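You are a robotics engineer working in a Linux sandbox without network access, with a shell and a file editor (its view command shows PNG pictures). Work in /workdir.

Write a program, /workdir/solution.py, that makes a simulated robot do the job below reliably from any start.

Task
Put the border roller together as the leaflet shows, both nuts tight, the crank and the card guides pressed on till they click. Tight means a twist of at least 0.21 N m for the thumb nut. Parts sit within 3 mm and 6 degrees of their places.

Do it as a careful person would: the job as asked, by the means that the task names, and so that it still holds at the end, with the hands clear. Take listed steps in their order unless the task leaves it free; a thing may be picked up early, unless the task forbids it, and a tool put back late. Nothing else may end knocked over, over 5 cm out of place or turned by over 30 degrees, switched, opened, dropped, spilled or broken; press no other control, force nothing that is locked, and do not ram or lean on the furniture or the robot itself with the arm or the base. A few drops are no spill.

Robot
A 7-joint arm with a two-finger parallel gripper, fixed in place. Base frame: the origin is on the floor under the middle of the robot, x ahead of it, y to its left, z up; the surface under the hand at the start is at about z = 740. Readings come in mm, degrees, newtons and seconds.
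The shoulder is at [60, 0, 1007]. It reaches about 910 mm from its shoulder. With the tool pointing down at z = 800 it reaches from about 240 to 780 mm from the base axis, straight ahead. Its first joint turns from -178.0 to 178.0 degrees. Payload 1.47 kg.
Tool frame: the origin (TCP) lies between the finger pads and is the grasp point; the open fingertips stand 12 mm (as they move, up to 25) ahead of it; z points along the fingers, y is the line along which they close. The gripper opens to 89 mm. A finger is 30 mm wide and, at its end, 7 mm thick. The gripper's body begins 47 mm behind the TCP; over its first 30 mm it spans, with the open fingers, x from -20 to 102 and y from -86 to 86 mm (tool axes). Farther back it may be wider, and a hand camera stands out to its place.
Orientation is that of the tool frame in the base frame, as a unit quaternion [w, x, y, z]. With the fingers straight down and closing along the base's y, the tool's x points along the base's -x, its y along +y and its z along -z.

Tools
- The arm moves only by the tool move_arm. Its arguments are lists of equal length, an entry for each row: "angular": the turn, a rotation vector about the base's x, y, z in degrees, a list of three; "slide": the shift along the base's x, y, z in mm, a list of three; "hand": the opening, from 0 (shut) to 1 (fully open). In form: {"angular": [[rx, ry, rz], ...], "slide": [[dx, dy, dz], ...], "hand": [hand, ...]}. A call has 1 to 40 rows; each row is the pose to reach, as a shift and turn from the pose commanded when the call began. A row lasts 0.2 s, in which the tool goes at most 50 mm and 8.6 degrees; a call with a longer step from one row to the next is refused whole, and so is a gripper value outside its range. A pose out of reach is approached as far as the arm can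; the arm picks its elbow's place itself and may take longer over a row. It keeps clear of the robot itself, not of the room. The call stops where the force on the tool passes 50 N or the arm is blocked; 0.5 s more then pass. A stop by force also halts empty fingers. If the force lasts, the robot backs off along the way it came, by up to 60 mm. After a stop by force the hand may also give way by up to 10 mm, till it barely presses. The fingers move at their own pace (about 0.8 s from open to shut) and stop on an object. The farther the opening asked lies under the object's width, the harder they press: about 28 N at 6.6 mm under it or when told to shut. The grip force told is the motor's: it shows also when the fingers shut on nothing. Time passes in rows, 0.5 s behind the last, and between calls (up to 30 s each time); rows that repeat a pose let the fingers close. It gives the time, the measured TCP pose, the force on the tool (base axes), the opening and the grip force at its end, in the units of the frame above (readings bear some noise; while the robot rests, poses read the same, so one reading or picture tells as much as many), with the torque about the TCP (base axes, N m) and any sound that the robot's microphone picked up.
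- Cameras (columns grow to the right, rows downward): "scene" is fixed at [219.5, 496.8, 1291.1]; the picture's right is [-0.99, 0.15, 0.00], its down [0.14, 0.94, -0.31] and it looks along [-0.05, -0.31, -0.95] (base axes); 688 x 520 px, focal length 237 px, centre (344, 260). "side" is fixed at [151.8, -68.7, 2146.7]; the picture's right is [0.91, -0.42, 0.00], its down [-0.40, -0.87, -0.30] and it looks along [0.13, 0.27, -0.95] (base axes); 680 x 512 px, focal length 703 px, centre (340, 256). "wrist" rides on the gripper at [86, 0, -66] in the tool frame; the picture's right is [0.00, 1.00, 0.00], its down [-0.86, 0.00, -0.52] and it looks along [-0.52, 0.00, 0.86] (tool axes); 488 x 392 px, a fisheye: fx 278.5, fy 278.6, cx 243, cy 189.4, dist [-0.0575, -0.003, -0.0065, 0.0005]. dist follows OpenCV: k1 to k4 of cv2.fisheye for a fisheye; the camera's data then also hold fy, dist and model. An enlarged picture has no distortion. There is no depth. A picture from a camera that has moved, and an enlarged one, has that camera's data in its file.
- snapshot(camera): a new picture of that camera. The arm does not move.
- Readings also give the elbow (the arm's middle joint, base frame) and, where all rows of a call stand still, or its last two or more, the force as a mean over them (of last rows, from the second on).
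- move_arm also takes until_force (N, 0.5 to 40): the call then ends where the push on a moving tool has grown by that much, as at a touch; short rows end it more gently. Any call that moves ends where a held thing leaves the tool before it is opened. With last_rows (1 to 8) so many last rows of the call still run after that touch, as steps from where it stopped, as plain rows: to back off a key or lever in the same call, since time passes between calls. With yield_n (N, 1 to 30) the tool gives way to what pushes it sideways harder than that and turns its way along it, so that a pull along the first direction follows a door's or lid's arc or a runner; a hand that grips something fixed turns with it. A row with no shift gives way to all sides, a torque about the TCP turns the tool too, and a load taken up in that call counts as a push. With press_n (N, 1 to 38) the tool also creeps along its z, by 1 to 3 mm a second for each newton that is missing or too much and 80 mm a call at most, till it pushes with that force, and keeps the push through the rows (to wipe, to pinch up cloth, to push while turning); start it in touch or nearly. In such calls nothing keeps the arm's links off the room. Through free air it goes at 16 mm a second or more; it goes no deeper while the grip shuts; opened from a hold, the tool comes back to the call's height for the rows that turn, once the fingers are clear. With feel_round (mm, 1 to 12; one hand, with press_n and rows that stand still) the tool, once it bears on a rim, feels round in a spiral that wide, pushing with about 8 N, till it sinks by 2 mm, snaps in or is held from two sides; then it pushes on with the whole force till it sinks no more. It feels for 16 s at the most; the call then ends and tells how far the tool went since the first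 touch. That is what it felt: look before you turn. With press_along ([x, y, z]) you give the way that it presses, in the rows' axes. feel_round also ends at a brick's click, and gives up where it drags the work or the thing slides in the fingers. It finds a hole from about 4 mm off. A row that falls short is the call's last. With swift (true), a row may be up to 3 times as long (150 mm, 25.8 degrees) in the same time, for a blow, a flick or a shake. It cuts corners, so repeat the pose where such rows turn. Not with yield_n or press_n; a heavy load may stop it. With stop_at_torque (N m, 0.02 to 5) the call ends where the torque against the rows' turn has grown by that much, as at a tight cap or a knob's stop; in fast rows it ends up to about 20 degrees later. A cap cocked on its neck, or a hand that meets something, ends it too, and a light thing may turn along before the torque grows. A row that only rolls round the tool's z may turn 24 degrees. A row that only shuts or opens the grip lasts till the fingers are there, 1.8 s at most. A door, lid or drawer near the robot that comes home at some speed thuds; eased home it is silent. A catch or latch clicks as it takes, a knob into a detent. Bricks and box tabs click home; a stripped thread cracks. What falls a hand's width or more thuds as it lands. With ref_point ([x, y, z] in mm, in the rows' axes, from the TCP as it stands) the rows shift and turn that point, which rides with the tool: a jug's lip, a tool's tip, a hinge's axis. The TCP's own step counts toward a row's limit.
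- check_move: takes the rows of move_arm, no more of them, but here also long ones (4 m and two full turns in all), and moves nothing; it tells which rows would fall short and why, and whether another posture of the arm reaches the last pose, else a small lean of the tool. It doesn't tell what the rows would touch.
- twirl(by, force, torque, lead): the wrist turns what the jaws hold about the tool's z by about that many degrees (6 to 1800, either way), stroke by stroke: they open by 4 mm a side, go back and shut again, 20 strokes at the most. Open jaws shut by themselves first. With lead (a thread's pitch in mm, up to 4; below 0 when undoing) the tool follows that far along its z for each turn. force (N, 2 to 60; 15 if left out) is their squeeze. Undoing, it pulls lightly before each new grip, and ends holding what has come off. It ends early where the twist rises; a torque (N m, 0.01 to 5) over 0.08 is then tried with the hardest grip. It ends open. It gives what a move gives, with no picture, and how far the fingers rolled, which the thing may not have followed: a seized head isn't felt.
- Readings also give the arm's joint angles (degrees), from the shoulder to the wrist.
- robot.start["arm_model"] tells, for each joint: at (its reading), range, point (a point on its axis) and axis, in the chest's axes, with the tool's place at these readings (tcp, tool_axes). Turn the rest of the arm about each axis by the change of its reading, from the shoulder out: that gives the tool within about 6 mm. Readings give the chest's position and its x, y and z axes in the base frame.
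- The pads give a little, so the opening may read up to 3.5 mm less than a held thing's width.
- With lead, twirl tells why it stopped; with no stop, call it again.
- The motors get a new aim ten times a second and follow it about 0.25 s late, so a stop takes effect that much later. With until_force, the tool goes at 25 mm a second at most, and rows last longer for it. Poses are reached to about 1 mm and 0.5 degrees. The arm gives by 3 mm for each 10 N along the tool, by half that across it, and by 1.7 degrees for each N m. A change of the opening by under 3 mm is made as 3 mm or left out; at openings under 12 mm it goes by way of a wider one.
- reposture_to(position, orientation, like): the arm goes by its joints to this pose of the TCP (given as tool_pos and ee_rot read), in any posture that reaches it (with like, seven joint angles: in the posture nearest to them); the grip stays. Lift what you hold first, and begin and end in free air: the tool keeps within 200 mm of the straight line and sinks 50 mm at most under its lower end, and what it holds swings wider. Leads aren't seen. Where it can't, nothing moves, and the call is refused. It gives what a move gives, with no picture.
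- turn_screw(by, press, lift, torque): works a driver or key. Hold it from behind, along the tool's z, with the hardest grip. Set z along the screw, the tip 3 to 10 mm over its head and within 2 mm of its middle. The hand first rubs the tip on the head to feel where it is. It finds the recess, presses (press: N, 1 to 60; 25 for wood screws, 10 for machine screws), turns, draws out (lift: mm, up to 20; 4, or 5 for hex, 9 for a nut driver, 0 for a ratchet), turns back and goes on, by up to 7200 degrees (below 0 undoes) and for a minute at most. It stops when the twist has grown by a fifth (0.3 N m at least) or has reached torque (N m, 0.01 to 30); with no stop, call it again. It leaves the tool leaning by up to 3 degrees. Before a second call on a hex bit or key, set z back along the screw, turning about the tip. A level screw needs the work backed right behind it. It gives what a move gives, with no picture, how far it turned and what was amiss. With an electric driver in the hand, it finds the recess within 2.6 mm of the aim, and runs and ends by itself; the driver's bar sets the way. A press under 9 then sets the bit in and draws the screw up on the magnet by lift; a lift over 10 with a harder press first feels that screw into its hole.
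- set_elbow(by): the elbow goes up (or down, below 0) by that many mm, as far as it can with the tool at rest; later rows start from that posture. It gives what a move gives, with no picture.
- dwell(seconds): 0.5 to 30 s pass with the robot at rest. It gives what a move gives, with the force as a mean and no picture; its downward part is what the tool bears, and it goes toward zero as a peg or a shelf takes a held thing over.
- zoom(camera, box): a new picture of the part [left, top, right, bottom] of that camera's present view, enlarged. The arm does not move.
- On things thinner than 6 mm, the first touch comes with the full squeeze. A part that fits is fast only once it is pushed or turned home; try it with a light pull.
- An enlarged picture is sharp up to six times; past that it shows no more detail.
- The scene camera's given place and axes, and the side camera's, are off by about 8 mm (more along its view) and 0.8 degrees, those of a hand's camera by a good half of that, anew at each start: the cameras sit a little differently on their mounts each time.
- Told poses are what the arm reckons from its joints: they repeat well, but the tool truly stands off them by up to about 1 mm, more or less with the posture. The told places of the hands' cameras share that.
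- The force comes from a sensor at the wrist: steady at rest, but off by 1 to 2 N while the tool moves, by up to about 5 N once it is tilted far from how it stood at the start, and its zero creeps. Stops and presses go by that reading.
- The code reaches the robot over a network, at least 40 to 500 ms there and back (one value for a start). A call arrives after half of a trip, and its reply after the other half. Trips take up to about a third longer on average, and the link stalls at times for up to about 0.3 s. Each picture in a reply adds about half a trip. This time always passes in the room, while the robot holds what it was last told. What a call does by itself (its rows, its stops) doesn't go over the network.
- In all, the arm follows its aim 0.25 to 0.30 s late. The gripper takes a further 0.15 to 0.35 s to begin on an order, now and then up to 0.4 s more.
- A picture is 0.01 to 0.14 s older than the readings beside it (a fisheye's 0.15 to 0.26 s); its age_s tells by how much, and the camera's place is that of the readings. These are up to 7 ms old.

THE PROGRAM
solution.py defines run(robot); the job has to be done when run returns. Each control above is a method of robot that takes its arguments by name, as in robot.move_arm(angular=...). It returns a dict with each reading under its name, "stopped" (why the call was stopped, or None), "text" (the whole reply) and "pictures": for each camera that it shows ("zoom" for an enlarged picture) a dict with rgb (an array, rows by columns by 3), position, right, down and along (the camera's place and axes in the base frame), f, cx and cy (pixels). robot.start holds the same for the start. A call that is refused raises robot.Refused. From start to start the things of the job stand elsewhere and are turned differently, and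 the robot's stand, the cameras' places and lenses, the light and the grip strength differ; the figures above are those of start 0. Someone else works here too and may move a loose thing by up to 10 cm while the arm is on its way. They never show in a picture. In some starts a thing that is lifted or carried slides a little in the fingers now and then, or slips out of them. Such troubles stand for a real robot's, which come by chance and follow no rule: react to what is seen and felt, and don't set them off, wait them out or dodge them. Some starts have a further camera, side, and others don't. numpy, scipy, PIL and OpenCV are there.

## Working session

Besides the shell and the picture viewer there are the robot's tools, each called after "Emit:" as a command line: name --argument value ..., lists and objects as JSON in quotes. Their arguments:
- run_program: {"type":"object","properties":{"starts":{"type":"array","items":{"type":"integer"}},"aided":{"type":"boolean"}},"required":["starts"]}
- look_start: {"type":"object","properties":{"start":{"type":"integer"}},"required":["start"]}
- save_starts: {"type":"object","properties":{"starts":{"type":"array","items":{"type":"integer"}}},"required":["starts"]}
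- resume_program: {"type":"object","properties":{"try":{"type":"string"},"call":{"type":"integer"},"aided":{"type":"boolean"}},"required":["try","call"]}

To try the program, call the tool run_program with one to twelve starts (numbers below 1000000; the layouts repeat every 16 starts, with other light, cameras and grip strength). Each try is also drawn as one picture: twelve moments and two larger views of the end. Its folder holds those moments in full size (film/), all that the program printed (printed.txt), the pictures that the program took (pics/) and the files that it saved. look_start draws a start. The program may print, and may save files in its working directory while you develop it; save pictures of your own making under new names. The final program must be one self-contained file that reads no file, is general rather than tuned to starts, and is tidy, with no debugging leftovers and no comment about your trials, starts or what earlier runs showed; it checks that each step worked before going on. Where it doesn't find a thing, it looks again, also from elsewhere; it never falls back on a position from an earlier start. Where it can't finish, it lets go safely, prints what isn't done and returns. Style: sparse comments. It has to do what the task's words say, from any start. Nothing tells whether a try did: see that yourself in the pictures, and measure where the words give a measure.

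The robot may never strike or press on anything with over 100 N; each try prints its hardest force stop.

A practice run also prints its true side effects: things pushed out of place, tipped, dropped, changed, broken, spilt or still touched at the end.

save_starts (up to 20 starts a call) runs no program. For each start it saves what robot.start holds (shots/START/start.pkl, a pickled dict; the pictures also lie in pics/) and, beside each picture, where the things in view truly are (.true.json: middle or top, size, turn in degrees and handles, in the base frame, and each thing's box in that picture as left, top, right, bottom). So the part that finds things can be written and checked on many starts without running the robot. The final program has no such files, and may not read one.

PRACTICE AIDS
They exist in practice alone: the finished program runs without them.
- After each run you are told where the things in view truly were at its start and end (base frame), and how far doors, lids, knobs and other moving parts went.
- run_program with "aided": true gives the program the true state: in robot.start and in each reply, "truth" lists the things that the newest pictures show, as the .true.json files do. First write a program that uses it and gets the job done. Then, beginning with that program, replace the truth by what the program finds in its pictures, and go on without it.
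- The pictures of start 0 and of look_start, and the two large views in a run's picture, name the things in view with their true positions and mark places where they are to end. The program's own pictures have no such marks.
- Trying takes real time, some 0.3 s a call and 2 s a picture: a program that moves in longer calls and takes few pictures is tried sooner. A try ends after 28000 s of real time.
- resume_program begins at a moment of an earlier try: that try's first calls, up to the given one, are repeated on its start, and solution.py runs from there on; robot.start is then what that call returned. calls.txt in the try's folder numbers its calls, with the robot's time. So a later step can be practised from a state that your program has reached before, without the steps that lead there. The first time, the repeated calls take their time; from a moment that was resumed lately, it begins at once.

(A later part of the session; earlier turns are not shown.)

View /workdir/runs/045_start191/film.png

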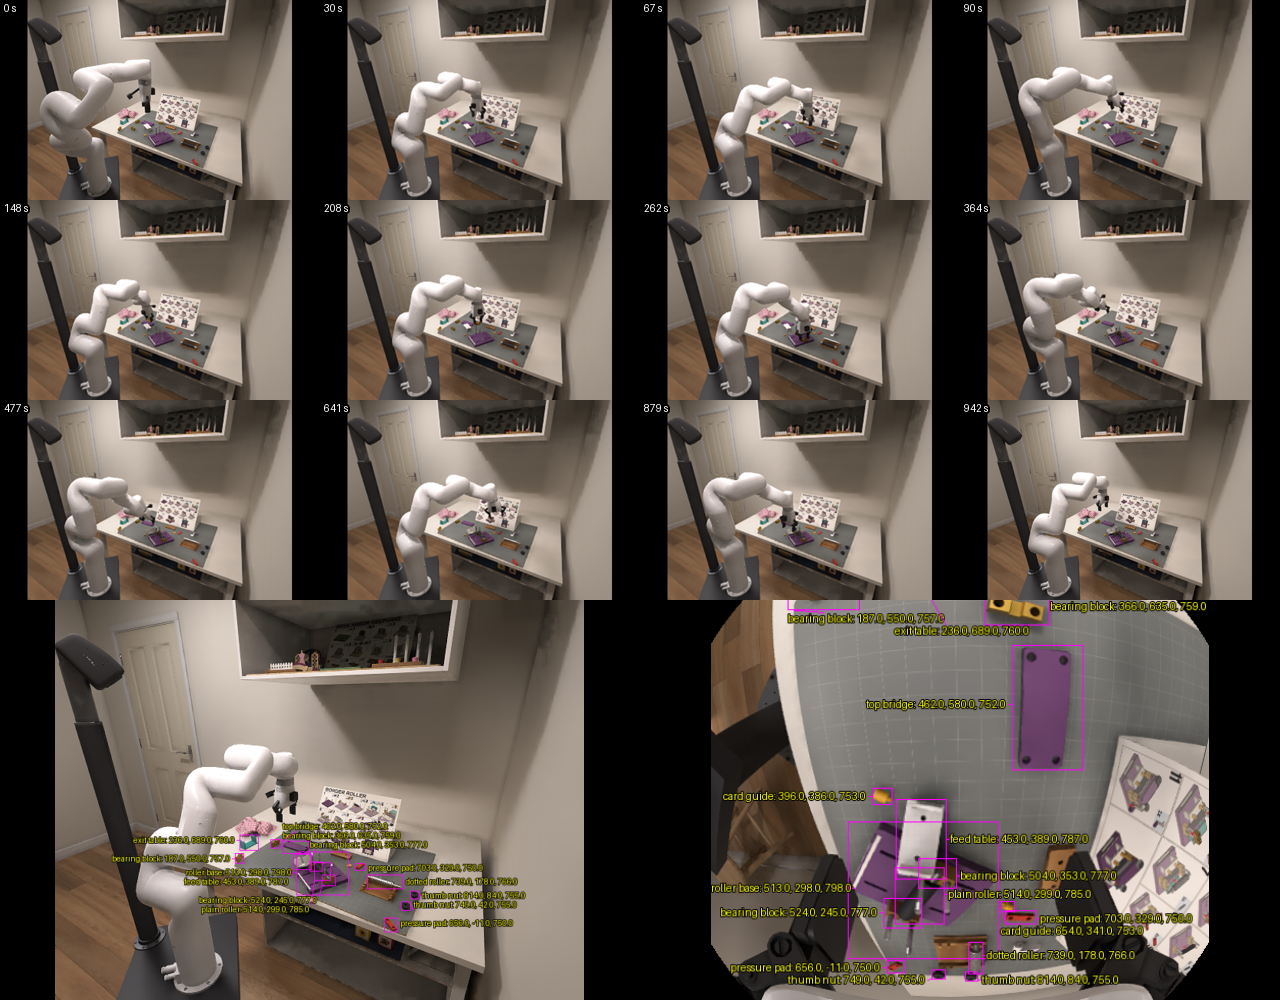

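```bash
cd /workdir/dev; wc -l p*.py; cat plan.py off.py bench.py ed.py go.sh; ls /workdir | head -50
```

```text
   222 p1_geom.py
   234 p2_parts.py
   222 p3_vis.py
   249 p4_find.py
   205 p5_arm.py
   315 p6_bench.py
   488 p7_hand.py
   332 p8_job.py
    46 plan.py
  2313 total
import sys; sys.path.insert(0,'/workdir/dev')
from bench import *
import sol_off
sol_off.log=lambda *a:None
def job(r):
    b,st=setup(r); s=pickle.load(open(f'/workdir/runs/{r}/state0.pkl','rb')); K={k.name:k for k in KIT}
    for n,T,m,sure in s['things']: t=Thing(K[n],T,m); t.sure=sure; b.things.append(t)
    for c in b.charts: b.note_clutter(c)
    return b
def chain(b,th,places):
    out=''
    for _ in range(7):
        if b.final_grasp(th,places): return out+'F'
        g=b.passing_grasp(th,places)
        if g is None:
            p=b.way_out(th)
            if p is None or out.count('n')>=3: return out+'X'
            th.T=shifted(th.T,p[1]); out+='n'; continue
        th.T=g.to@inv(g.tool)@th.T; k=th.kind
        if k.topple and len(out.replace('n',''))==0: r,T=0,(th.T if k is GUIDES else k.rest_of(th.T)[1]); th.T=k.lying(swing(T[:3,:3]@k.rests[0][2],Z)@T[:3,:3],[*th.middle[:2],b.floor])
        out+=str(th.kind.rest_of(th.T)[0])
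    return out+'L'
def one(a):
    r,seed=a; cv2.setNumThreads(1)
    b=job(r); rng=np.random.default_rng(seed); out=r+': '
    for kind in KIT:
        step=next(s for s in STEPS if s.kind is kind)
        places=[b.place_for(step,*g)[1] for g in kind.grips]
        for rest in range(len(kind.rests)):
            while True:
                T=kind.lying(rot(Z,rng.uniform(0,360))@kind.rests[rest],apply(b.leaflet,[rng.uniform(-340,340),rng.uniform(-380,-10),0]))
                if not touching(apply(T,kind.shape.skin),b.obstacles(),6): break
            th=Thing(kind,T,1); b.things.append(th); t=time.time()
            p=th.middle; c=chain(b,th,places); b.things.remove(th); t=time.time()-t
            out+=f' {kind.name[:3]}{rest}:{c}'+(f'({t:.0f}s)' if t>6 else '')+(f'@{p[:2].round()}r{np.linalg.norm(p[:2]-[60,0]):.0f}' if c[-1]!='F' else '')
    return out
if __name__=='__main__':
    with Pool(2) as p:
        for o in p.imap(one,[(r,i) for i,r in enumerate(sys.argv[1:])]): print(o,flush=True)
def at(r,i,first=None):
    b,st=setup(first or r); s=pickle.load(open(f'/workdir/runs/{r}/state{i}.pkl','rb')); K={k.name:k for k in KIT}
    b.base,b.leaflet=s['base'],s['leaflet']; b.mounted=[(K[n],T) for n,T in s['mounted']]
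    for n,T,m,sure in s['things']: t=Thing(K[n],T,m); t.sure=sure; b.things.append(t)
    b.clutter=[(Shape(c),np.eye(4)) for c in s['clutter']]
    b.charts=[Chart(mkview(t),b.floor,b.fixed()) for t in s['chartviews']]
    return b
import pickle,sys,time,glob,json
src=''.join(open(f).read()+'\n\n' for f in sorted(glob.glob('/workdir/dev/p[0-9]_*.py')))
open('/tmp/sol_off.py','w').write(src); sys.path.insert(0,'/tmp')
from sol_off import *
np.set_printoptions(suppress=True,linewidth=170,precision=2)
def load(r):
    return {k:View(p,pose(p['tp'],p['tR']),p.get('w',88.7)) for k,p in pickle.load(open(f'/workdir/runs/{r}/shots.pkl','rb')).items()}
def overlay(v,items,g=.7,screens=()):
    im=(255*(v.rgb[...,::-1]/255.)**g).astype(np.uint8).copy()
    for sh,T in items:
        e=Edges(v,sh,T,1,screens)
        if e.count:
            for q in v.project(apply(T,e.points)): cv2.circle(im,(int(q[0]*16),int(q[1]*16)),10,(0,255,0),-1,cv2.LINE_AA,4)
    return im
def P(x,y,yaw,z=746): return pose([x,y,z],rot(Z,yaw))
M0=np.array([86,0,-65.5,0,0,0.])
class Lazy(dict):
    def __getitem__(s,n):
        n,rgb,f,c,dist,frame,told,tool,w=dict.__getitem__(s,n)
        v=View(dict(rgb=rgb if rgb.ndim==3 else cv2.imdecode(rgb,1),f=f[0],fy=f[1],cx=c[0],cy=c[1],position=told[:3,3],right=told[:3,0],down=told[:3,1],along=told[:3,2]),tool,w)
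        v.c,v.dist,v.frame,v.n=c,dist,frame,n; return v
def views(r):
    V,extra=pickle.load(open(f'/workdir/runs/{r}/views.pkl','rb'))
    return Lazy({t[0]:t for t in V}),extra
def sheet(ims,cols=4,size=488):
    ims=[cv2.resize(i,None,fx=size/max(i.shape[:2]),fy=size/max(i.shape[:2]),interpolation=cv2.INTER_AREA) for i in ims]
    ims=[np.pad(i,((0,size-i.shape[0]),(0,size-i.shape[1]),(0,0))) for i in ims]
    while len(ims)%cols: ims.append(ims[0]*0)
    cv2.imwrite('/tmp/m.png',np.vstack([np.hstack(ims[i:i+cols]) for i in range(0,len(ims),cols)]))
def label(im,t): cv2.putText(im,str(t),(4,22),0,.7,(0,255,255),2); return im
import sys; sys.path.insert(0,'/workdir/dev')
from off import *
from multiprocessing import Pool
import os
def mkview(t):
    n,rgb,f,c,dist,frame,told,tool,w=t
    v=View(dict(rgb=rgb if rgb.ndim==3 else cv2.imdecode(rgb,1),f=f[0],fy=f[1],cx=c[0],cy=c[1],position=told[:3,3],right=told[:3,0],down=told[:3,1],along=told[:3,2]),tool,w)
    v.c,v.dist,v.frame,v.n=c,dist,frame,n; return v
def truth_of(r):
    s=int(r.split('start')[1])%16
    return pickle.load(open(f'/workdir/dev/truth.pkl','rb'))[s]
def setup(r):
    s=pickle.load(open(f'/workdir/runs/{r}/state0.pkl','rb')); st=pickle.load(open(f'/workdir/runs/{r}/start.pkl','rb'))
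    class R: start=st; Refused=Exception
    b=Job(R()); b.floor,b.base,b.leaflet,b.arm.mount=s['floor'],s['base'],s['leaflet'],s['mount']
    b.charts=[Chart(mkview(t),b.floor,b.fixed()) for t in s['chartviews']]
    return b,st
def one(r):
    cv2.setNumThreads(1)
    b,st=setup(r); t=time.time(); b.take_stock([th for c in b.charts for th in b.detect(c)])
    tr=st.get('truth') or truth_of(r); out=r[4:]+' %.0fs '%(time.time()-t); miss=[]; used=set()
    for k in KIT:
        out+='|'+k.name[:3]
        for x in [x for x in tr if x['name']==k.name]:
            c=[th for th in b.things if th.kind is k and np.linalg.norm(th.middle-x['centre'])<9]
            if c: out+=' %02.0f%s'%(c[0].merit*100,'r%d'%k.rest_of(c[0].T)[0] if k.rest_of(c[0].T)[0] else ''); used.add(id(c[0]))
            else: out+=' --'
            if not c or c[0].merit<0.45: miss.append((r,k.name,x['centre']))
        f=[th.merit for th in b.things if th.kind is k and id(th) not in used and (th.merit>0.38 or k is CRANK)]
        if f: out+=' F'+','.join('%02.0f'%(m*100) for m in f)
    return out,miss
def maskpic(c):
    im=np.zeros_like(c.rgb,dtype=np.uint8)
    for k,col in dict(mat=(90,90,90),wood=(40,80,130),purple=(200,0,200),red=(0,0,255),teal=(200,200,0),yellow=(0,255,255),white=(255,255,255),black=(255,0,0),dotted=(0,255,0)).items(): im[c.masks[k]>0]=col
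    return im
if __name__=='__main__':
    with Pool(2) as p: res=p.map(one,sys.argv[1:])
    miss=[]
    for o,m in res: print(o); miss+=m
    ims=[]
    for r,name,p in miss[:24]:
        b,_=setup(r); p=np.array(p,float)
        def sc(c):
            q=c.cells(p).astype(int); w=np.pad(c.seen,400)[q[1]+360:q[1]+440,q[0]+360:q[0]+440] if (q>-300).all() else np.zeros(1)
            return w.sum()
        c=max(b.charts,key=sc); q=c.cells(p).astype(int).clip(-300,1000); h=75
        cut=lambda im: np.pad(im,((500,500),(500,500),(0,0)))[q[1]+500-h:q[1]+500+h,q[0]+500-h:q[0]+500+h]
        a=cut((255*(c.rgb[...,::-1]/255)**.7).astype(np.uint8)).copy(); cv2.putText(a,r.split('start')[1]+name[:4],(2,12),0,.45,(0,255,255),1)
        ims+=[a,cut(maskpic(c))]
    if ims: sheet(ims,10,150)
def sub(f,pairs):
    s=open(f).read()
    for a,b in pairs:
        if isinstance(a,tuple):
            i=s.index(a[0]); j=s.index(a[1],i) if a[1] else len(s); s=s[:i]+b+s[j:]
        else:
            assert a in s,(f,a); s=s.replace(a,b)
    open(f,'w').write(s)
#!/bin/bash
# go.sh [run step]
cd /workdir/dev
if [ -n "$1" ]; then sed -i "1s/.*/RESUME=('$1',$2)/" t_2.py; grep "STEP $2 " ../runs/$1/log.txt; else sed -i "1s/.*/RESUME=None/" t_2.py; fi
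./mk.sh p[1-9]_*.py dbg.py t_2.py; cd /workdir; python3 -c "import solution"
dev
final_035.py
final_041.py
log.txt
pics
runs
shots
solution.py
start0
```

```bash
cd /workdir/dev; cat p7_hand.py
```

```text
# ---------------------------------------------------------------- taking parts and laying them down

LIFT = 36


@dataclass
class Grasp:
    """A tool pose to grip at and, if the part is only to be laid down again, the one to let go at."""
    tool: np.ndarray
    width: float
    opening: float
    to: np.ndarray = None


def opening_for(width, tight):
    return min(width + (7 if tight else 14), FULL_WIDTH)


class Handler(Bench):
    def __init__(self, robot):
        super().__init__(robot)
        self.held_width, self.held_rest, self.lost_at = 0.0, 0, None
        self.doubts, self.barred, self.searches, self.balked = [], [], 0, False

    def refit(self, thing, views):
        """Bring a thing's pose up to close views; it lies flat unless they show otherwise."""
        kind, screens = thing.kind, self.obstacles(thing, clutter=False)
        T, share = fit_part(views, kind, thing.T, (4, 4, 3, 8, 8, 8), 4, screens)
        if share < 0.8 and not kind.lookalikes():
            starts = [about(thing.middle, rot(thing.T[:3, k], 24 * side)) @ thing.T for k in (0, 1) for side in SIDES]
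            for start in starts + [thing.raised(views[0], side * MAT) for side in SIDES]:
                other = fit(views, kind.shape, start, (4, 4, 3, 12, 12, 8), 4, screens)
                T, share = max((T, share), (other[0], other[1] - 0.04), key=lambda f: f[1])
        elif share < 0.8 and kind.bottom(T) < self.floor + CRADLE + 3:
            drop = self.floor - kind.bottom(thing.T)
            starts = [thing.raised(views[0], drop + level) for level in (CRADLE, 0, -MAT)]
            fits = [(T, share)] + [fit_part(views, kind, start, (4, 4, 3, 8, 8, 8), 4, screens) for start in starts]
            bonus = 0.08 * touching(starts[0][None, :3, 3], self.clutter, 3)  # over wood, it lies in the cradle
            T, share = max(fits, key=lambda f: f[1] + bonus * (abs(kind.bottom(f[0]) - self.floor - CRADLE) < 2.5))
        rest, twin, tilt = kind.rest_of(T)
        if tilt < 8:
            flat = about(kind.middle(T), swing(twin[:3, :3] @ kind.rests[rest][2], Z)) @ T
            drop = min((level - kind.bottom(flat) for level in (self.floor, self.floor - MAT)), key=abs)
            if abs(drop) < 3:
                ray = kind.middle(flat) - views[-1].frame[:3, 3]
                flat = shifted(flat, ray * drop / ray[2])
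            loose = (2, 2, 0.02 if abs(drop) < 3 else 2, 0.01, 0.01, 3)
            flat, flat_share = fit(views, kind.shape, flat, loose, 2, screens)
            if flat_share > share - (0.15 if tilt < 3.5 else 0.04):
                T, share = flat, flat_share
        return T, share

    def look_at(self, thing, margin):
        return self.arm.view_of(apply(thing.T, thing.kind.shape.vertices), margin)

    def examine(self, thing, yaw):
        """Look at a thing from near by; returns the view if it is still about there."""
        kind = thing.kind
        self.arm.jaws(FULL_WIDTH)
        self.travel(self.vantage(thing.middle, 170 + kind.shape.radius / 2, yaw, 62))
        view = self.look_at(thing, 40)
        rivals = [thing] + [other for other in Chart(view, self.floor, self.fixed()).find(kind)
                            if np.linalg.norm(other.middle - thing.middle) < kind.shape.radius + 8]
        self.things.remove(thing)
        fits = [self.refit(rival, [view]) for rival in rivals]
        T, share = max(fits, key=lambda f: f[1] - 0.04 * bool(kind.rest_of(f[0])[0]))
        log('examine', kind.name, [round(f[1], 2) for f in fits], kind.rest_of(T)[::2], kind.middle(T))
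        rest, T, tilt = kind.rest_of(T)
        usual = not rest and tilt <= 5 and len(rivals) > 1
        expected = thing.merit >= 1 and (np.array(kind.miss(T, thing.T)) < (5, 8)).all()
        if share < (0.48 if usual or expected else 0.6):
            return None
        thing.T, thing.merit, thing.sure = T, max(thing.merit, share), True
        self.things.append(thing)
        return view

    def can_take(self, thing, opening, clutter=True):
        """A test of whether the open hand fits round a thing."""
        obstacles = self.obstacles(thing, clutter and thing.kind not in (PLAIN, DOTTED))
        floor = max(min(self.floor, max(thing.kind.bottom(thing.T), self.floor - MAT)) + 0.5, thing.felt)

        def fits(T):
            return (not self.is_barred(T, opening) and self.clear(T, opening, 1, obstacles, floor=floor - 3)
                    and self.clear(T, opening, 0.5, [(thing.kind.shape, thing.T)], floor=floor))

        return fits

    def is_barred(self, T, opening):
        """Whether the hand has met something unknown on its way to about this pose."""
        return any(width < opening + 1 and reach(T, B) < 6 and abs(T[:, 1] @ B[:, 1]) > 0.9 and T[:, 2] @ B[:, 2] > 0.98
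                   for B, width in self.barred)

    def final_grasp(self, thing, places):
        """The grip with which a thing can go straight to its place, if there is one."""
        kind = thing.kind
        if kind.rest_of(thing.T)[0] > (kind is CRANK):
            return None
        for tight in (False, True):
            options = []
            for i, (grip, width) in enumerate(kind.grips):
                opening = opening_for(width, tight)
                if np.isfinite(places[i]):
                    poses = [T @ grip for T in kind.variants(thing.T) if (T @ grip)[2, 2] < -0.3]
                    tool, cost = self.easiest(poses, (0, 15, 35), self.can_take(thing, opening))
                    if tool is not None:
                        options.append((cost + places[i], Grasp(tool, width, opening)))
            if options:
                return min(options, key=lambda option: option[0])[1]
        return None

    def usable_grips(self, thing, release, tight=False, clutter=True):
        """The grips, best first, for laying a thing down turned by `release`: (its pose, grip, width)."""
        kind, T = thing.kind, thing.kind.rest_of(thing.T)[1]
        floor = max(kind.bottom(T), min(self.floor, thing.middle[2] - 2), thing.felt) - T[2, 3]
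        grips = kind.passing_grips(tuple(T[2, :3].round(2)), round(floor, 1), tuple(release[2].round(2)))
        options = list(product(kind.variants(T) if abs(T[2, 2]) > 0.95 else [T], grips))
        if options:
            cost = self.postures([P @ grip for P, (_, grip, _) in options])[1] + [grip[0] for _, grip in options]
            for i in np.argsort(cost)[:np.isfinite(cost).sum()]:
                P, (_, grip, width) = options[i]
                fits = self.can_take(thing, opening_for(width, tight), clutter)
                if fits(P @ grip) and self.easiest([P @ grip], (15, 35), fits)[0] is not None:
                    yield P, grip, width

    def free_spots(self, thing):
        """Bare places on the mat for a thing, the roomiest and handiest first."""
        spots = apply(self.leaflet, [(x, y, 0) for x in range(-320, 321, 20) for y in range(-380, -20, 20)])
        out = np.linalg.norm((spots - self.arm.kin.shoulder)[:, :2], axis=1)
        spots = spots[np.argsort(np.abs(out - 500) + 2 * self.exposure(spots))]
        rooms = [(chart.room('seen', spots), chart.room('mat', spots)) for chart in self.charts]
        chosen, obstacles = [], self.obstacles(thing)
        for radius in thing.kind.shape.radius + np.array([10, 0, -7]):
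            bare, around = np.zeros(len(spots), bool), np.vstack([ring(r, 6, n=24) for r in np.linspace(3, radius, 6)])
            for seen, mat in rooms:
                bare = np.where(seen > radius, mat > radius, bare)
            for spot in spots[bare]:
                new = all(np.linalg.norm(spot - other) > 45 for other in chosen)
                if new and not touching(around + spot, obstacles, 4):
                    chosen.append(spot)
        return chosen[:16]

    def passing_grasp(self, thing, places, clutter=True):
        """A grip for laying a thing down where and how it can be taken better; one that leans may stay as it is."""
        kind, spots = thing.kind, self.free_spots(thing)
        now, leaning, tilt = kind.rest_of(thing.T)
        plans = [(rest, kind.release(now, rest), goals) for goals in (places, None) for rest in kind.better_rests(now)]
        plans += [(now, kind.rests[now], places)] + [(now, leaning[:3, :3], None)] * (tilt > 10)
        for (rest, release, goals), tight in product(plans, (False, True)):
            for T, grip, width in islice(self.usable_grips(thing, release, tight, clutter), 6):
                opening = opening_for(width, tight)
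                to = self.spot_for(thing, rest, release, shifted(T, LIFT * Z) @ grip, grip, opening, spots, goals)
                if to is not None:
                    return Grasp(T @ grip, width, opening, to)
        return None

    def spot_for(self, thing, rest, release, start, grip, opening, spots, places):
        """The tool pose for laying a thing down so that, given `places`, its next grip is possible."""
        kind, obstacles, was = thing.kind, self.obstacles(thing), (thing.T, thing.felt)
        laid, let_go = ([kind.lying(rot(Z, yaw) @ R, spot) for spot in spots for yaw in range(0, 360, 30)]
                        for R in (kind.rests[rest], release))
        if not laid:
            return None
        tools, load, joints = np.array(let_go) @ grip, Thing(kind, inv(grip)), self.postures([start])[0][0]
        cost = self.postures(tools)[1] + np.repeat(0.15 * np.arange(len(spots)) + self.exposure(spots) / 20, 12)
        if kind is GUIDES and not rest:
            cost += self.postures([T @ kind.grips[0][0] for T in laid])[1]

        def roomy(i):
            return all(self.clear(shifted(tools[i], lift * Z), opening, 4, obstacles, floor=self.floor - 3)
                       for lift in (0, 30))

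        def leads_on():
            return not places or self.final_grasp(thing, places) or any(
                next(self.usable_grips(thing, kind.release(rest, better)), None) for better in kind.better_rests(rest))

        try:
            for i in islice(filter(roomy, np.argsort(cost)[:np.isfinite(cost).sum()]), 30):
                thing.T, thing.felt = laid[i], -np.inf
                if leads_on() and self.route(start, joints, shifted(tools[i], 45 * Z), opening - 7, load, obstacles):
                    return tools[i]
        finally:
            thing.T, thing.felt = was
        return None

    def way_out(self, thing):
        """How the shut fingers can push a thing that is hemmed in toward more room: (tool pose, shift)."""
        obstacles, skin = self.obstacles(thing), apply(thing.T, thing.kind.shape.skin)
        around = np.vstack([apply(T, shape.skin) for shape, T in obstacles])
        around, floor, pushes = around[around[:, 2] < self.floor + 45], max(self.floor + 3, thing.felt), []
        for yaw, far in product(range(0, 360, 10), (30, 45, 60)):
            shift = rot(Z, yaw) @ X * far
            x, y, _ = apply(inv(self.leaflet), thing.middle + shift)
            if abs(x) < 330 and -360 < y < 0:
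                (dx, dy, _), room = (around - thing.middle - shift).T, np.full(8, thing.kind.shape.radius + 30)
                np.minimum.at(room, (np.arctan2(dy, dx) // (np.pi / 4)).astype(int), np.hypot(dx, dy))
                beyond = max(0, np.linalg.norm((thing.middle + shift - self.arm.kin.shoulder)[:2]) - 650)
                pushes.append((room.mean() - far / 50 - beyond / 3, shift))
        pushes.sort(key=lambda push: -push[0])

        def open_ways(margin):
            return islice((shift for _, shift in pushes if not any(
                touching(skin + shift * i / 8, obstacles, min(margin, -1)) for i in range(1, 9))), 24)

        for margin, shift in ((margin, shift) for margin in (5, 2.5, 0.5, -2.5, -6) for shift in open_ways(margin)):
            way, poses, leans = unit(shift), [], list(product((0, -15, 15, -30, 30), range(0, 360, 90)))
            for lean, roll in leans:
                T = pose(R=rot(way, lean) @ rot(Z, heading(way) + roll) @ DOWN)
                tips = apply(T, hand(0).skin)
                height = tips[:, 2] - tips[:, 2].min()
                across = (thing.middle - tips[height < 8].mean(0)) * [1, 1, 0]
                lane = skin[np.abs((skin - thing.middle) @ np.cross(Z, way)) < (10 if roll % 180 == 0 else 18)]
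                behind = (lane @ way).min() - 3 - (tips[height < 20] @ way).max() - across @ way
                poses.append(shifted(T, across + behind * way + (floor - tips[:, 2].min()) * Z))

            def free(T):
                return not self.is_barred(T, 0) and self.clear(T, 0, 1, [(thing.kind.shape, thing.T)]) and all(
                    self.clear(shifted(T, shift * i / 5), 0, margin, obstacles, floor=self.floor) for i in range(6))

            tool, _ = self.easiest(poses, (0, 15, 35), free, [abs(lean) / 10 for lean, _ in leans])
            if tool is not None:
                return tool, shift
        return None

    def nudge(self, thing):
        """Push a thing that lies on the bench out into the open; returns whether there was a way to."""
        arm, push = self.arm, thing.kind.bottom(thing.T) < self.floor + 3 and self.way_out(thing)
        if not push:
            return False
        tool, shift = push
        self.travel(shifted(tool, 35 * Z), 0)
        arm.settle(shifted(tool, 35 * Z))
        if arm.feel(-35 * Z, 4) and arm.T[2, 3] > tool[2, 3] + 3:
            self.barred.append((tool, 0))
        else:
            arm.feel(shift, 8)
        log('nudge', shift, offset(tool, arm.T))
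        arm.rise(60)
        self.look_round(thing.middle + shift)
        return True

    def doubts_of(self, thing):
        """How often a thing was sought or reached for in vain at this place."""
        return sum(kind is thing.kind and np.linalg.norm(place - thing.middle) < 20 for kind, place in self.doubts)

    def next_thing(self, kind):
        """The likeliest thing of a kind; the bench is looked over again while there is no likely one."""
        def worth(thing):
            return thing.merit - 0.12 * self.doubts_of(thing)

        for least in (0.4, 0.34, 0.34, 0.28, 0.28, 0.0)[self.searches:]:
            best = max((thing for thing in self.things if thing.kind is kind), key=worth, default=None)
            if best and worth(best) > least:
                return best
            self.searches += 1
            if self.searches in (2, 5):
                any(self.search_near(kind, place) for place in self.hiding_places(kind))
            elif self.searches < 5:
                self.survey(self.pass_over(self.searches))
        raise Stuck(f'no {kind.name} is to be had')

    def hiding_places(self, kind):
        """The base, patches of a kind's colour that nothing known accounts for, and where a part was last lost."""
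        places, patches = [self.base[:3, 3]], []
        lost_at = places[0] if self.lost_at is None else self.lost_at
        for chart in self.charts:
            mask = np.any([chart.masks[colour] for colour in kind.colour.split()], axis=0)
            for thing in self.things:
                if thing.sure and thing.kind is not kind:
                    mask &= cv2.dilate(chart.shadow(thing.kind.shape, thing.T), disc(4)) == 0
            patches += [chart.place(np.argwhere(blob).mean(0)[::-1]) for blob in chart.blobs(kind, mask)]
        for patch in sorted(patches, key=lambda patch: np.linalg.norm(patch - lost_at)):
            if len(places) < 4 and self.within_reach(patch) and all(np.linalg.norm(patch - p) > 60 for p in places):
                places.append(np.r_[patch[:2], self.floor])
        lost_at = np.r_[lost_at[:2], self.floor]
        return places + [lost_at] * all(np.linalg.norm(lost_at - place) > 40 for place in places)

    def search_near(self, kind, place):
        """Look from three sides for a part that has fallen about a place; returns whether it is there."""
        arm, fixed, colours, views, charts = self.arm, self.fixed(), kind.colour.split(), [], []
        on_base, mounted = np.linalg.norm(place - self.base[:3, 3]) < 20, [(BASE, np.eye(4))] + self.mounted
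        radius, middle = (130, place + 45 * Z) if on_base else (85, place + 15 * Z)
        tops = {int(T[2, 3] + other.shape.high[2]) for other, T in mounted if other in (BLOCKS, FEED, PADS, TOP)}
        levels = {DECK} | tops if on_base else {0}
        arm.jaws(FULL_WIDTH)
        for yaw, elevation in ((180, 90), (100, 60), (260, 60)):
            try:
                self.travel(self.vantage(middle, 160 + radius, self.bearing(middle) + yaw, elevation))
            except Mishap:
                continue
            views.append(arm.view_of(np.vstack([ring(radius, 0), ring(radius / 2, radius - 25)]) + place, 10))
            charts += [Chart(views[-1], self.floor + level) for level in levels]
        if not views:
            return False
        for chart, (other, T) in product(charts, mounted):
            if other.colour.split()[0] == colours[0]:
                chart.erase(colours, other.shape, self.base @ T)
        guesses = [thing for chart in charts for thing in chart.find(kind, 0.1)
                   if np.linalg.norm(thing.middle - middle) < radius]
        starts = [thing.T for thing in sorted(guesses, key=lambda thing: -thing.merit)[:10]]
        starts += tumbled(charts[::len(levels)], kind, place, radius, fixed)
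        if on_base:
            starts += [shifted(self.base @ STEPS[len(self.mounted)].place, lift * Z) for lift in (0, 10, 20, 30)]
        for T, share in best_fits(views, kind, starts, fixed):
            if share > 0.5 and not buried(kind, T, fixed, 0.67) and any(
                    self.shows_colour(view, kind, T) > 0.4 for view in views):
                log('on base' if on_base else 'stray', share, kind.middle(T), kind.rest_of(T)[::2])
                note(kind, views, T, 'onbase')
                self.things = [old for old in self.things if not buried(old.kind, old.T, [(kind.shape, T)], 0.67)]
                self.things.append(Thing(kind, stub_first(views, T) if kind is DOTTED else T, 1.0))
                if share > 0.66:
                    return True
                break
        return False

    def look_round(self, point):
        """Take stock afresh of the things about a place."""
        self.arm.jaws(FULL_WIDTH)
        self.overlook(np.r_[point[:2], self.floor], 330)
        chart = Chart(self.arm.view(WIDE), self.floor, self.fixed())
        self.charts.append(chart)
        self.things = [thing for thing in self.things if not chart.holds(thing)]
        self.take_stock(self.detect(chart))

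    def fetch(self, kind, places):
        """Take a part of this kind with a grip that it can be mounted with."""
        nudges = 0
        for _ in range(15):
            thing = self.next_thing(kind)
            grasp = self.final_grasp(thing, places)
            upright = grasp and grasp.tool[2, 2] < -0.8
            yaw = heading(-grasp.tool[:, 0]) if upright else self.bearing(thing.middle) + 180
            first = self.examine(thing, yaw + (0, 40, -40, 80, -80)[self.doubts_of(thing) % 5])
            self.doubts.append((kind, thing.middle))
            if first is None:
                self.look_round(thing.middle)
                continue
            grasp = self.final_grasp(thing, places) or self.passing_grasp(thing, places)
            if grasp is None and nudges < 4 and self.nudge(thing):
                nudges += 1
                self.doubts.pop()
                continue
            grasp = grasp or self.passing_grasp(thing, places, clutter=False)
            if grasp is None:
                log('no grasp')
                self.doubts += [(kind, thing.middle)] * 3
            elif self.take(thing, grasp, first):
                self.doubts.pop()
                self.barred, self.searches = [], 0
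                if grasp.to is None:
                    return
                self.lay_down(grasp.to, grasp.opening)
        raise Mishap(f'the {kind.name} could not be taken')

    def confirm(self, thing, first):
        """Measure a thing with a second view, which settles its height; returns whether it still lies there."""
        kind, second, screens = thing.kind, self.look_at(thing, 10), self.obstacles(thing, clutter=False)
        for rise in (0, MAT, -MAT, MAT / 2, -MAT / 2):
            start = thing.raised(first, rise)
            T, share = fit([second], kind.shape, start, (6, 6, 0.1, 0.2, 0.2, 8), 4, screens)
            if share > (0.65 if rise else 0.45) and reach(T, start) < 5:
                thing.T = start
                thing.T = T if kind is GUIDES else self.refit(thing, [first, second])[0]
                log('take', rise, round(share, 2), offset(start, thing.T), thing.middle)
                note(kind, [first, second], thing.T, 'mat')
                return True
        log('moved?', share, offset(thing.T, T))
        return False

    def take(self, thing, grasp, first):
        arm, kind, planned = self.arm, thing.kind, thing.T
        self.travel(shifted(grasp.tool, 35 * Z), grasp.opening)
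        if not self.confirm(thing, first) or kind.miss(thing.T, planned)[1] > 30:
            arm.rise(40)
            return False
        T = thing.T
        if kind.spin is not None:
            T = pose(T[:3, 3], swing(planned[:3, :3] @ kind.spin, T[:3, :3] @ kind.spin) @ planned[:3, :3])
        tool, thing.T = T @ inv(planned) @ grasp.tool, T
        arm.settle(shifted(tool, 35 * Z))
        if arm.feel(-35 * Z, 4):
            log('touched', arm.T[2, 3] - tool[2, 3])
            if arm.T[2, 3] > tool[2, 3] + 1.5:
                tips = apply(arm.T, hand(grasp.width).skin)[:, 2].min()
                arm.rise(60)
                if tips < self.floor + 1.5:
                    thing.felt = tips + 1
                else:
                    self.barred.append((tool, grasp.opening))
                    self.look_round(thing.middle)
                return False
            tool = shifted(arm.T, 0.7 * Z)
        arm.settle(tool)
        if not arm.grip(grasp.width):
            log('no grip', arm.width)
            arm.jaws(grasp.opening)
            arm.rise(60)
            return False
        self.things.remove(thing)
        self.held, self.held_width, self.held_rest = Thing(kind, inv(arm.T) @ T), arm.width, kind.rest_of(T)[0]
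        self.held.T = shifted(self.held.T, -(inv(arm.T) @ tool)[1, 3] * Y)
        log('gripped', arm.width, offset(arm.T, tool))
        self.lift(grasp)
        return True

    def lift(self, grasp):
        """Raise the part just gripped, and draw it in from the bench's front edge where there is room."""
        arm, held, obstacles = self.arm, self.held, self.obstacles()
        free, up = shifted(arm.T, 8 * Z), shifted(arm.T, LIFT * Z)
        inward = min(self.exposure((arm.T @ held.T)[:3, 3]) - 60, 60)
        for by, aside in product((inward, inward / 2) if inward > 20 else (), (0, 45, -45)):
            goal = shifted(up, rot(Z, aside) @ self.leaflet[:3, 1] * by)
            path = [between(free, goal, i / 5) for i in range(6)]
            onward = shifted(goal, 110 * Z) if grasp.to is None else shifted(grasp.to, 45 * Z)
            if all(self.clear(T, arm.width, 5, obstacles, held) for T in path) and self.route(
                    goal, arm.joints, onward, arm.width, held, obstacles):
                if arm.rows(path + [goal] * 2):
                    raise Mishap('the arm was stopped')
                return
        arm.go(up, 8)

    def check_held(self):
        """Measure how the part sits in the fingers."""
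        held, arm = self.held, self.arm
        shape, T = held.kind.shape, arm.T @ held.T
        view = arm.view_of(apply(T, shape.vertices), 10)
        axes = pose(apply(T, shape.middle), arm.T[:3, :3])
        roll = 8 if held.kind is CRANK else 0.3  # it is held by two round ends
        steady, steady_share = fit([view], shape, T, (0.7, 0.7, 0.4, roll / 5, 0.4, 0.4), 3, axes=axes)
        found, share = fit([view], shape, T, (3, 1, 3, roll, 6, 0.5), 3, axes=axes)
        for tilt, shift in product((0, -15, 15, -30, 30, -45, 45), 7 * np.array([0 * X, X, -X, Z, Z - X, Z + X])):
            if share > (0.75 if abs(tilt) < 20 else 0.6):
                break
            moved = arm.T @ pose(shift, rot(Y, tilt)) @ held.T
            for span in (5, 2):
                moved, other = fit([view], shape, moved, (5, 1, 5, roll, 8, 0.5), span,
                                   axes=pose(apply(moved, shape.middle), arm.T[:3, :3]))
            found, share = max((found, share), (moved, other - 0.05 - abs(tilt) / 500), key=lambda f: f[1])
        log('held', offset(axes, steady @ inv(T) @ axes), round(share, 2), round(steady_share, 2), offset(axes, found @ inv(T) @ axes))
        note(held.kind, [view], steady, 'held')
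        slid = np.linalg.norm(held.kind.middle(steady) - axes[:3, 3]) > 1.7 or apart(found, T)[1] > 3.5 or (
            np.linalg.norm(held.kind.middle(found) - axes[:3, 3]) > 3)
        if share > 0.35:
            held.T = inv(arm.T) @ (found if slid and share > steady_share + 0.12 else steady)

    def lay_down(self, tool, opening):
        """Set the held part on the mat; if it has turned in the fingers, as level as the hand's room allows."""
        arm, kind, obstacles = self.arm, self.held.kind, self.obstacles()
        laid = tool @ self.held.T
        self.travel(shifted(tool, 45 * Z))
        self.check_held()
        poses = [between(tool, laid @ inv(self.held.T), t) for t in (1, 0.7, 0.4, 0)]
        poses = [shifted(T, (self.floor - kind.bottom(T @ self.held.T)) * Z) for T in poses]
        tool, _ = self.easiest(poses, (0, 45), lambda T: self.clear(T, opening, 1, obstacles, floor=self.floor),
                               [0, 9, 18, 27])
        tool = poses[-1] if tool is None else tool
        if max(apart(arm.T, shifted(tool, 45 * Z))) > 2:
            arm.go(shifted(tool, 45 * Z))
        if not arm.feel((tool[2, 3] + 10 - arm.T[2, 3]) * Z, 5):
            arm.feel(-13 * Z, 2, 2.5)
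        log('laid', arm.T[2, 3] - tool[2, 3])
        self.balked = arm.T[2, 3] > tool[2, 3] + 7 and not self.balked
        if self.balked:
            self.clutter.append((Shape([rod(25, 0, 20)]), pose([*kind.middle(laid)[:2], self.floor])))
            raise Mishap('the place for laying the part down is taken')
        self.things.append(Thing(kind, laid, 1.0))
        self.let_go(opening)

    def put_aside(self):
        """Lay what the hand holds on a bare place, if possible the way it lay before."""
        kind, opening = self.held.kind, self.arm.width + 8
        thing = Thing(kind, self.arm.T @ self.held.T)
        spots = self.free_spots(thing)
        for release in [kind.rests[self.held_rest], *kind.rests, thing.T[:3, :3]]:
            tool = self.spot_for(thing, self.held_rest, release, self.arm.T, inv(self.held.T), opening, spots, None)
            if tool is not None:
                return self.lay_down(tool, opening)
        raise Mishap(f'there is no room to put the {kind.name} down')

    def set_down(self):
        """Lower whatever is between the fingers until it touches, and let go."""
        self.arm.gripped = None
        self.arm.feel(min(0, self.floor + 10 - self.arm.T[2, 3]) * Z, 3)
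        self.let_go(self.arm.width + 10)

    def let_go(self, opening):
        self.held = None
        self.arm.jaws(opening)
        self.arm.rise(45)
```

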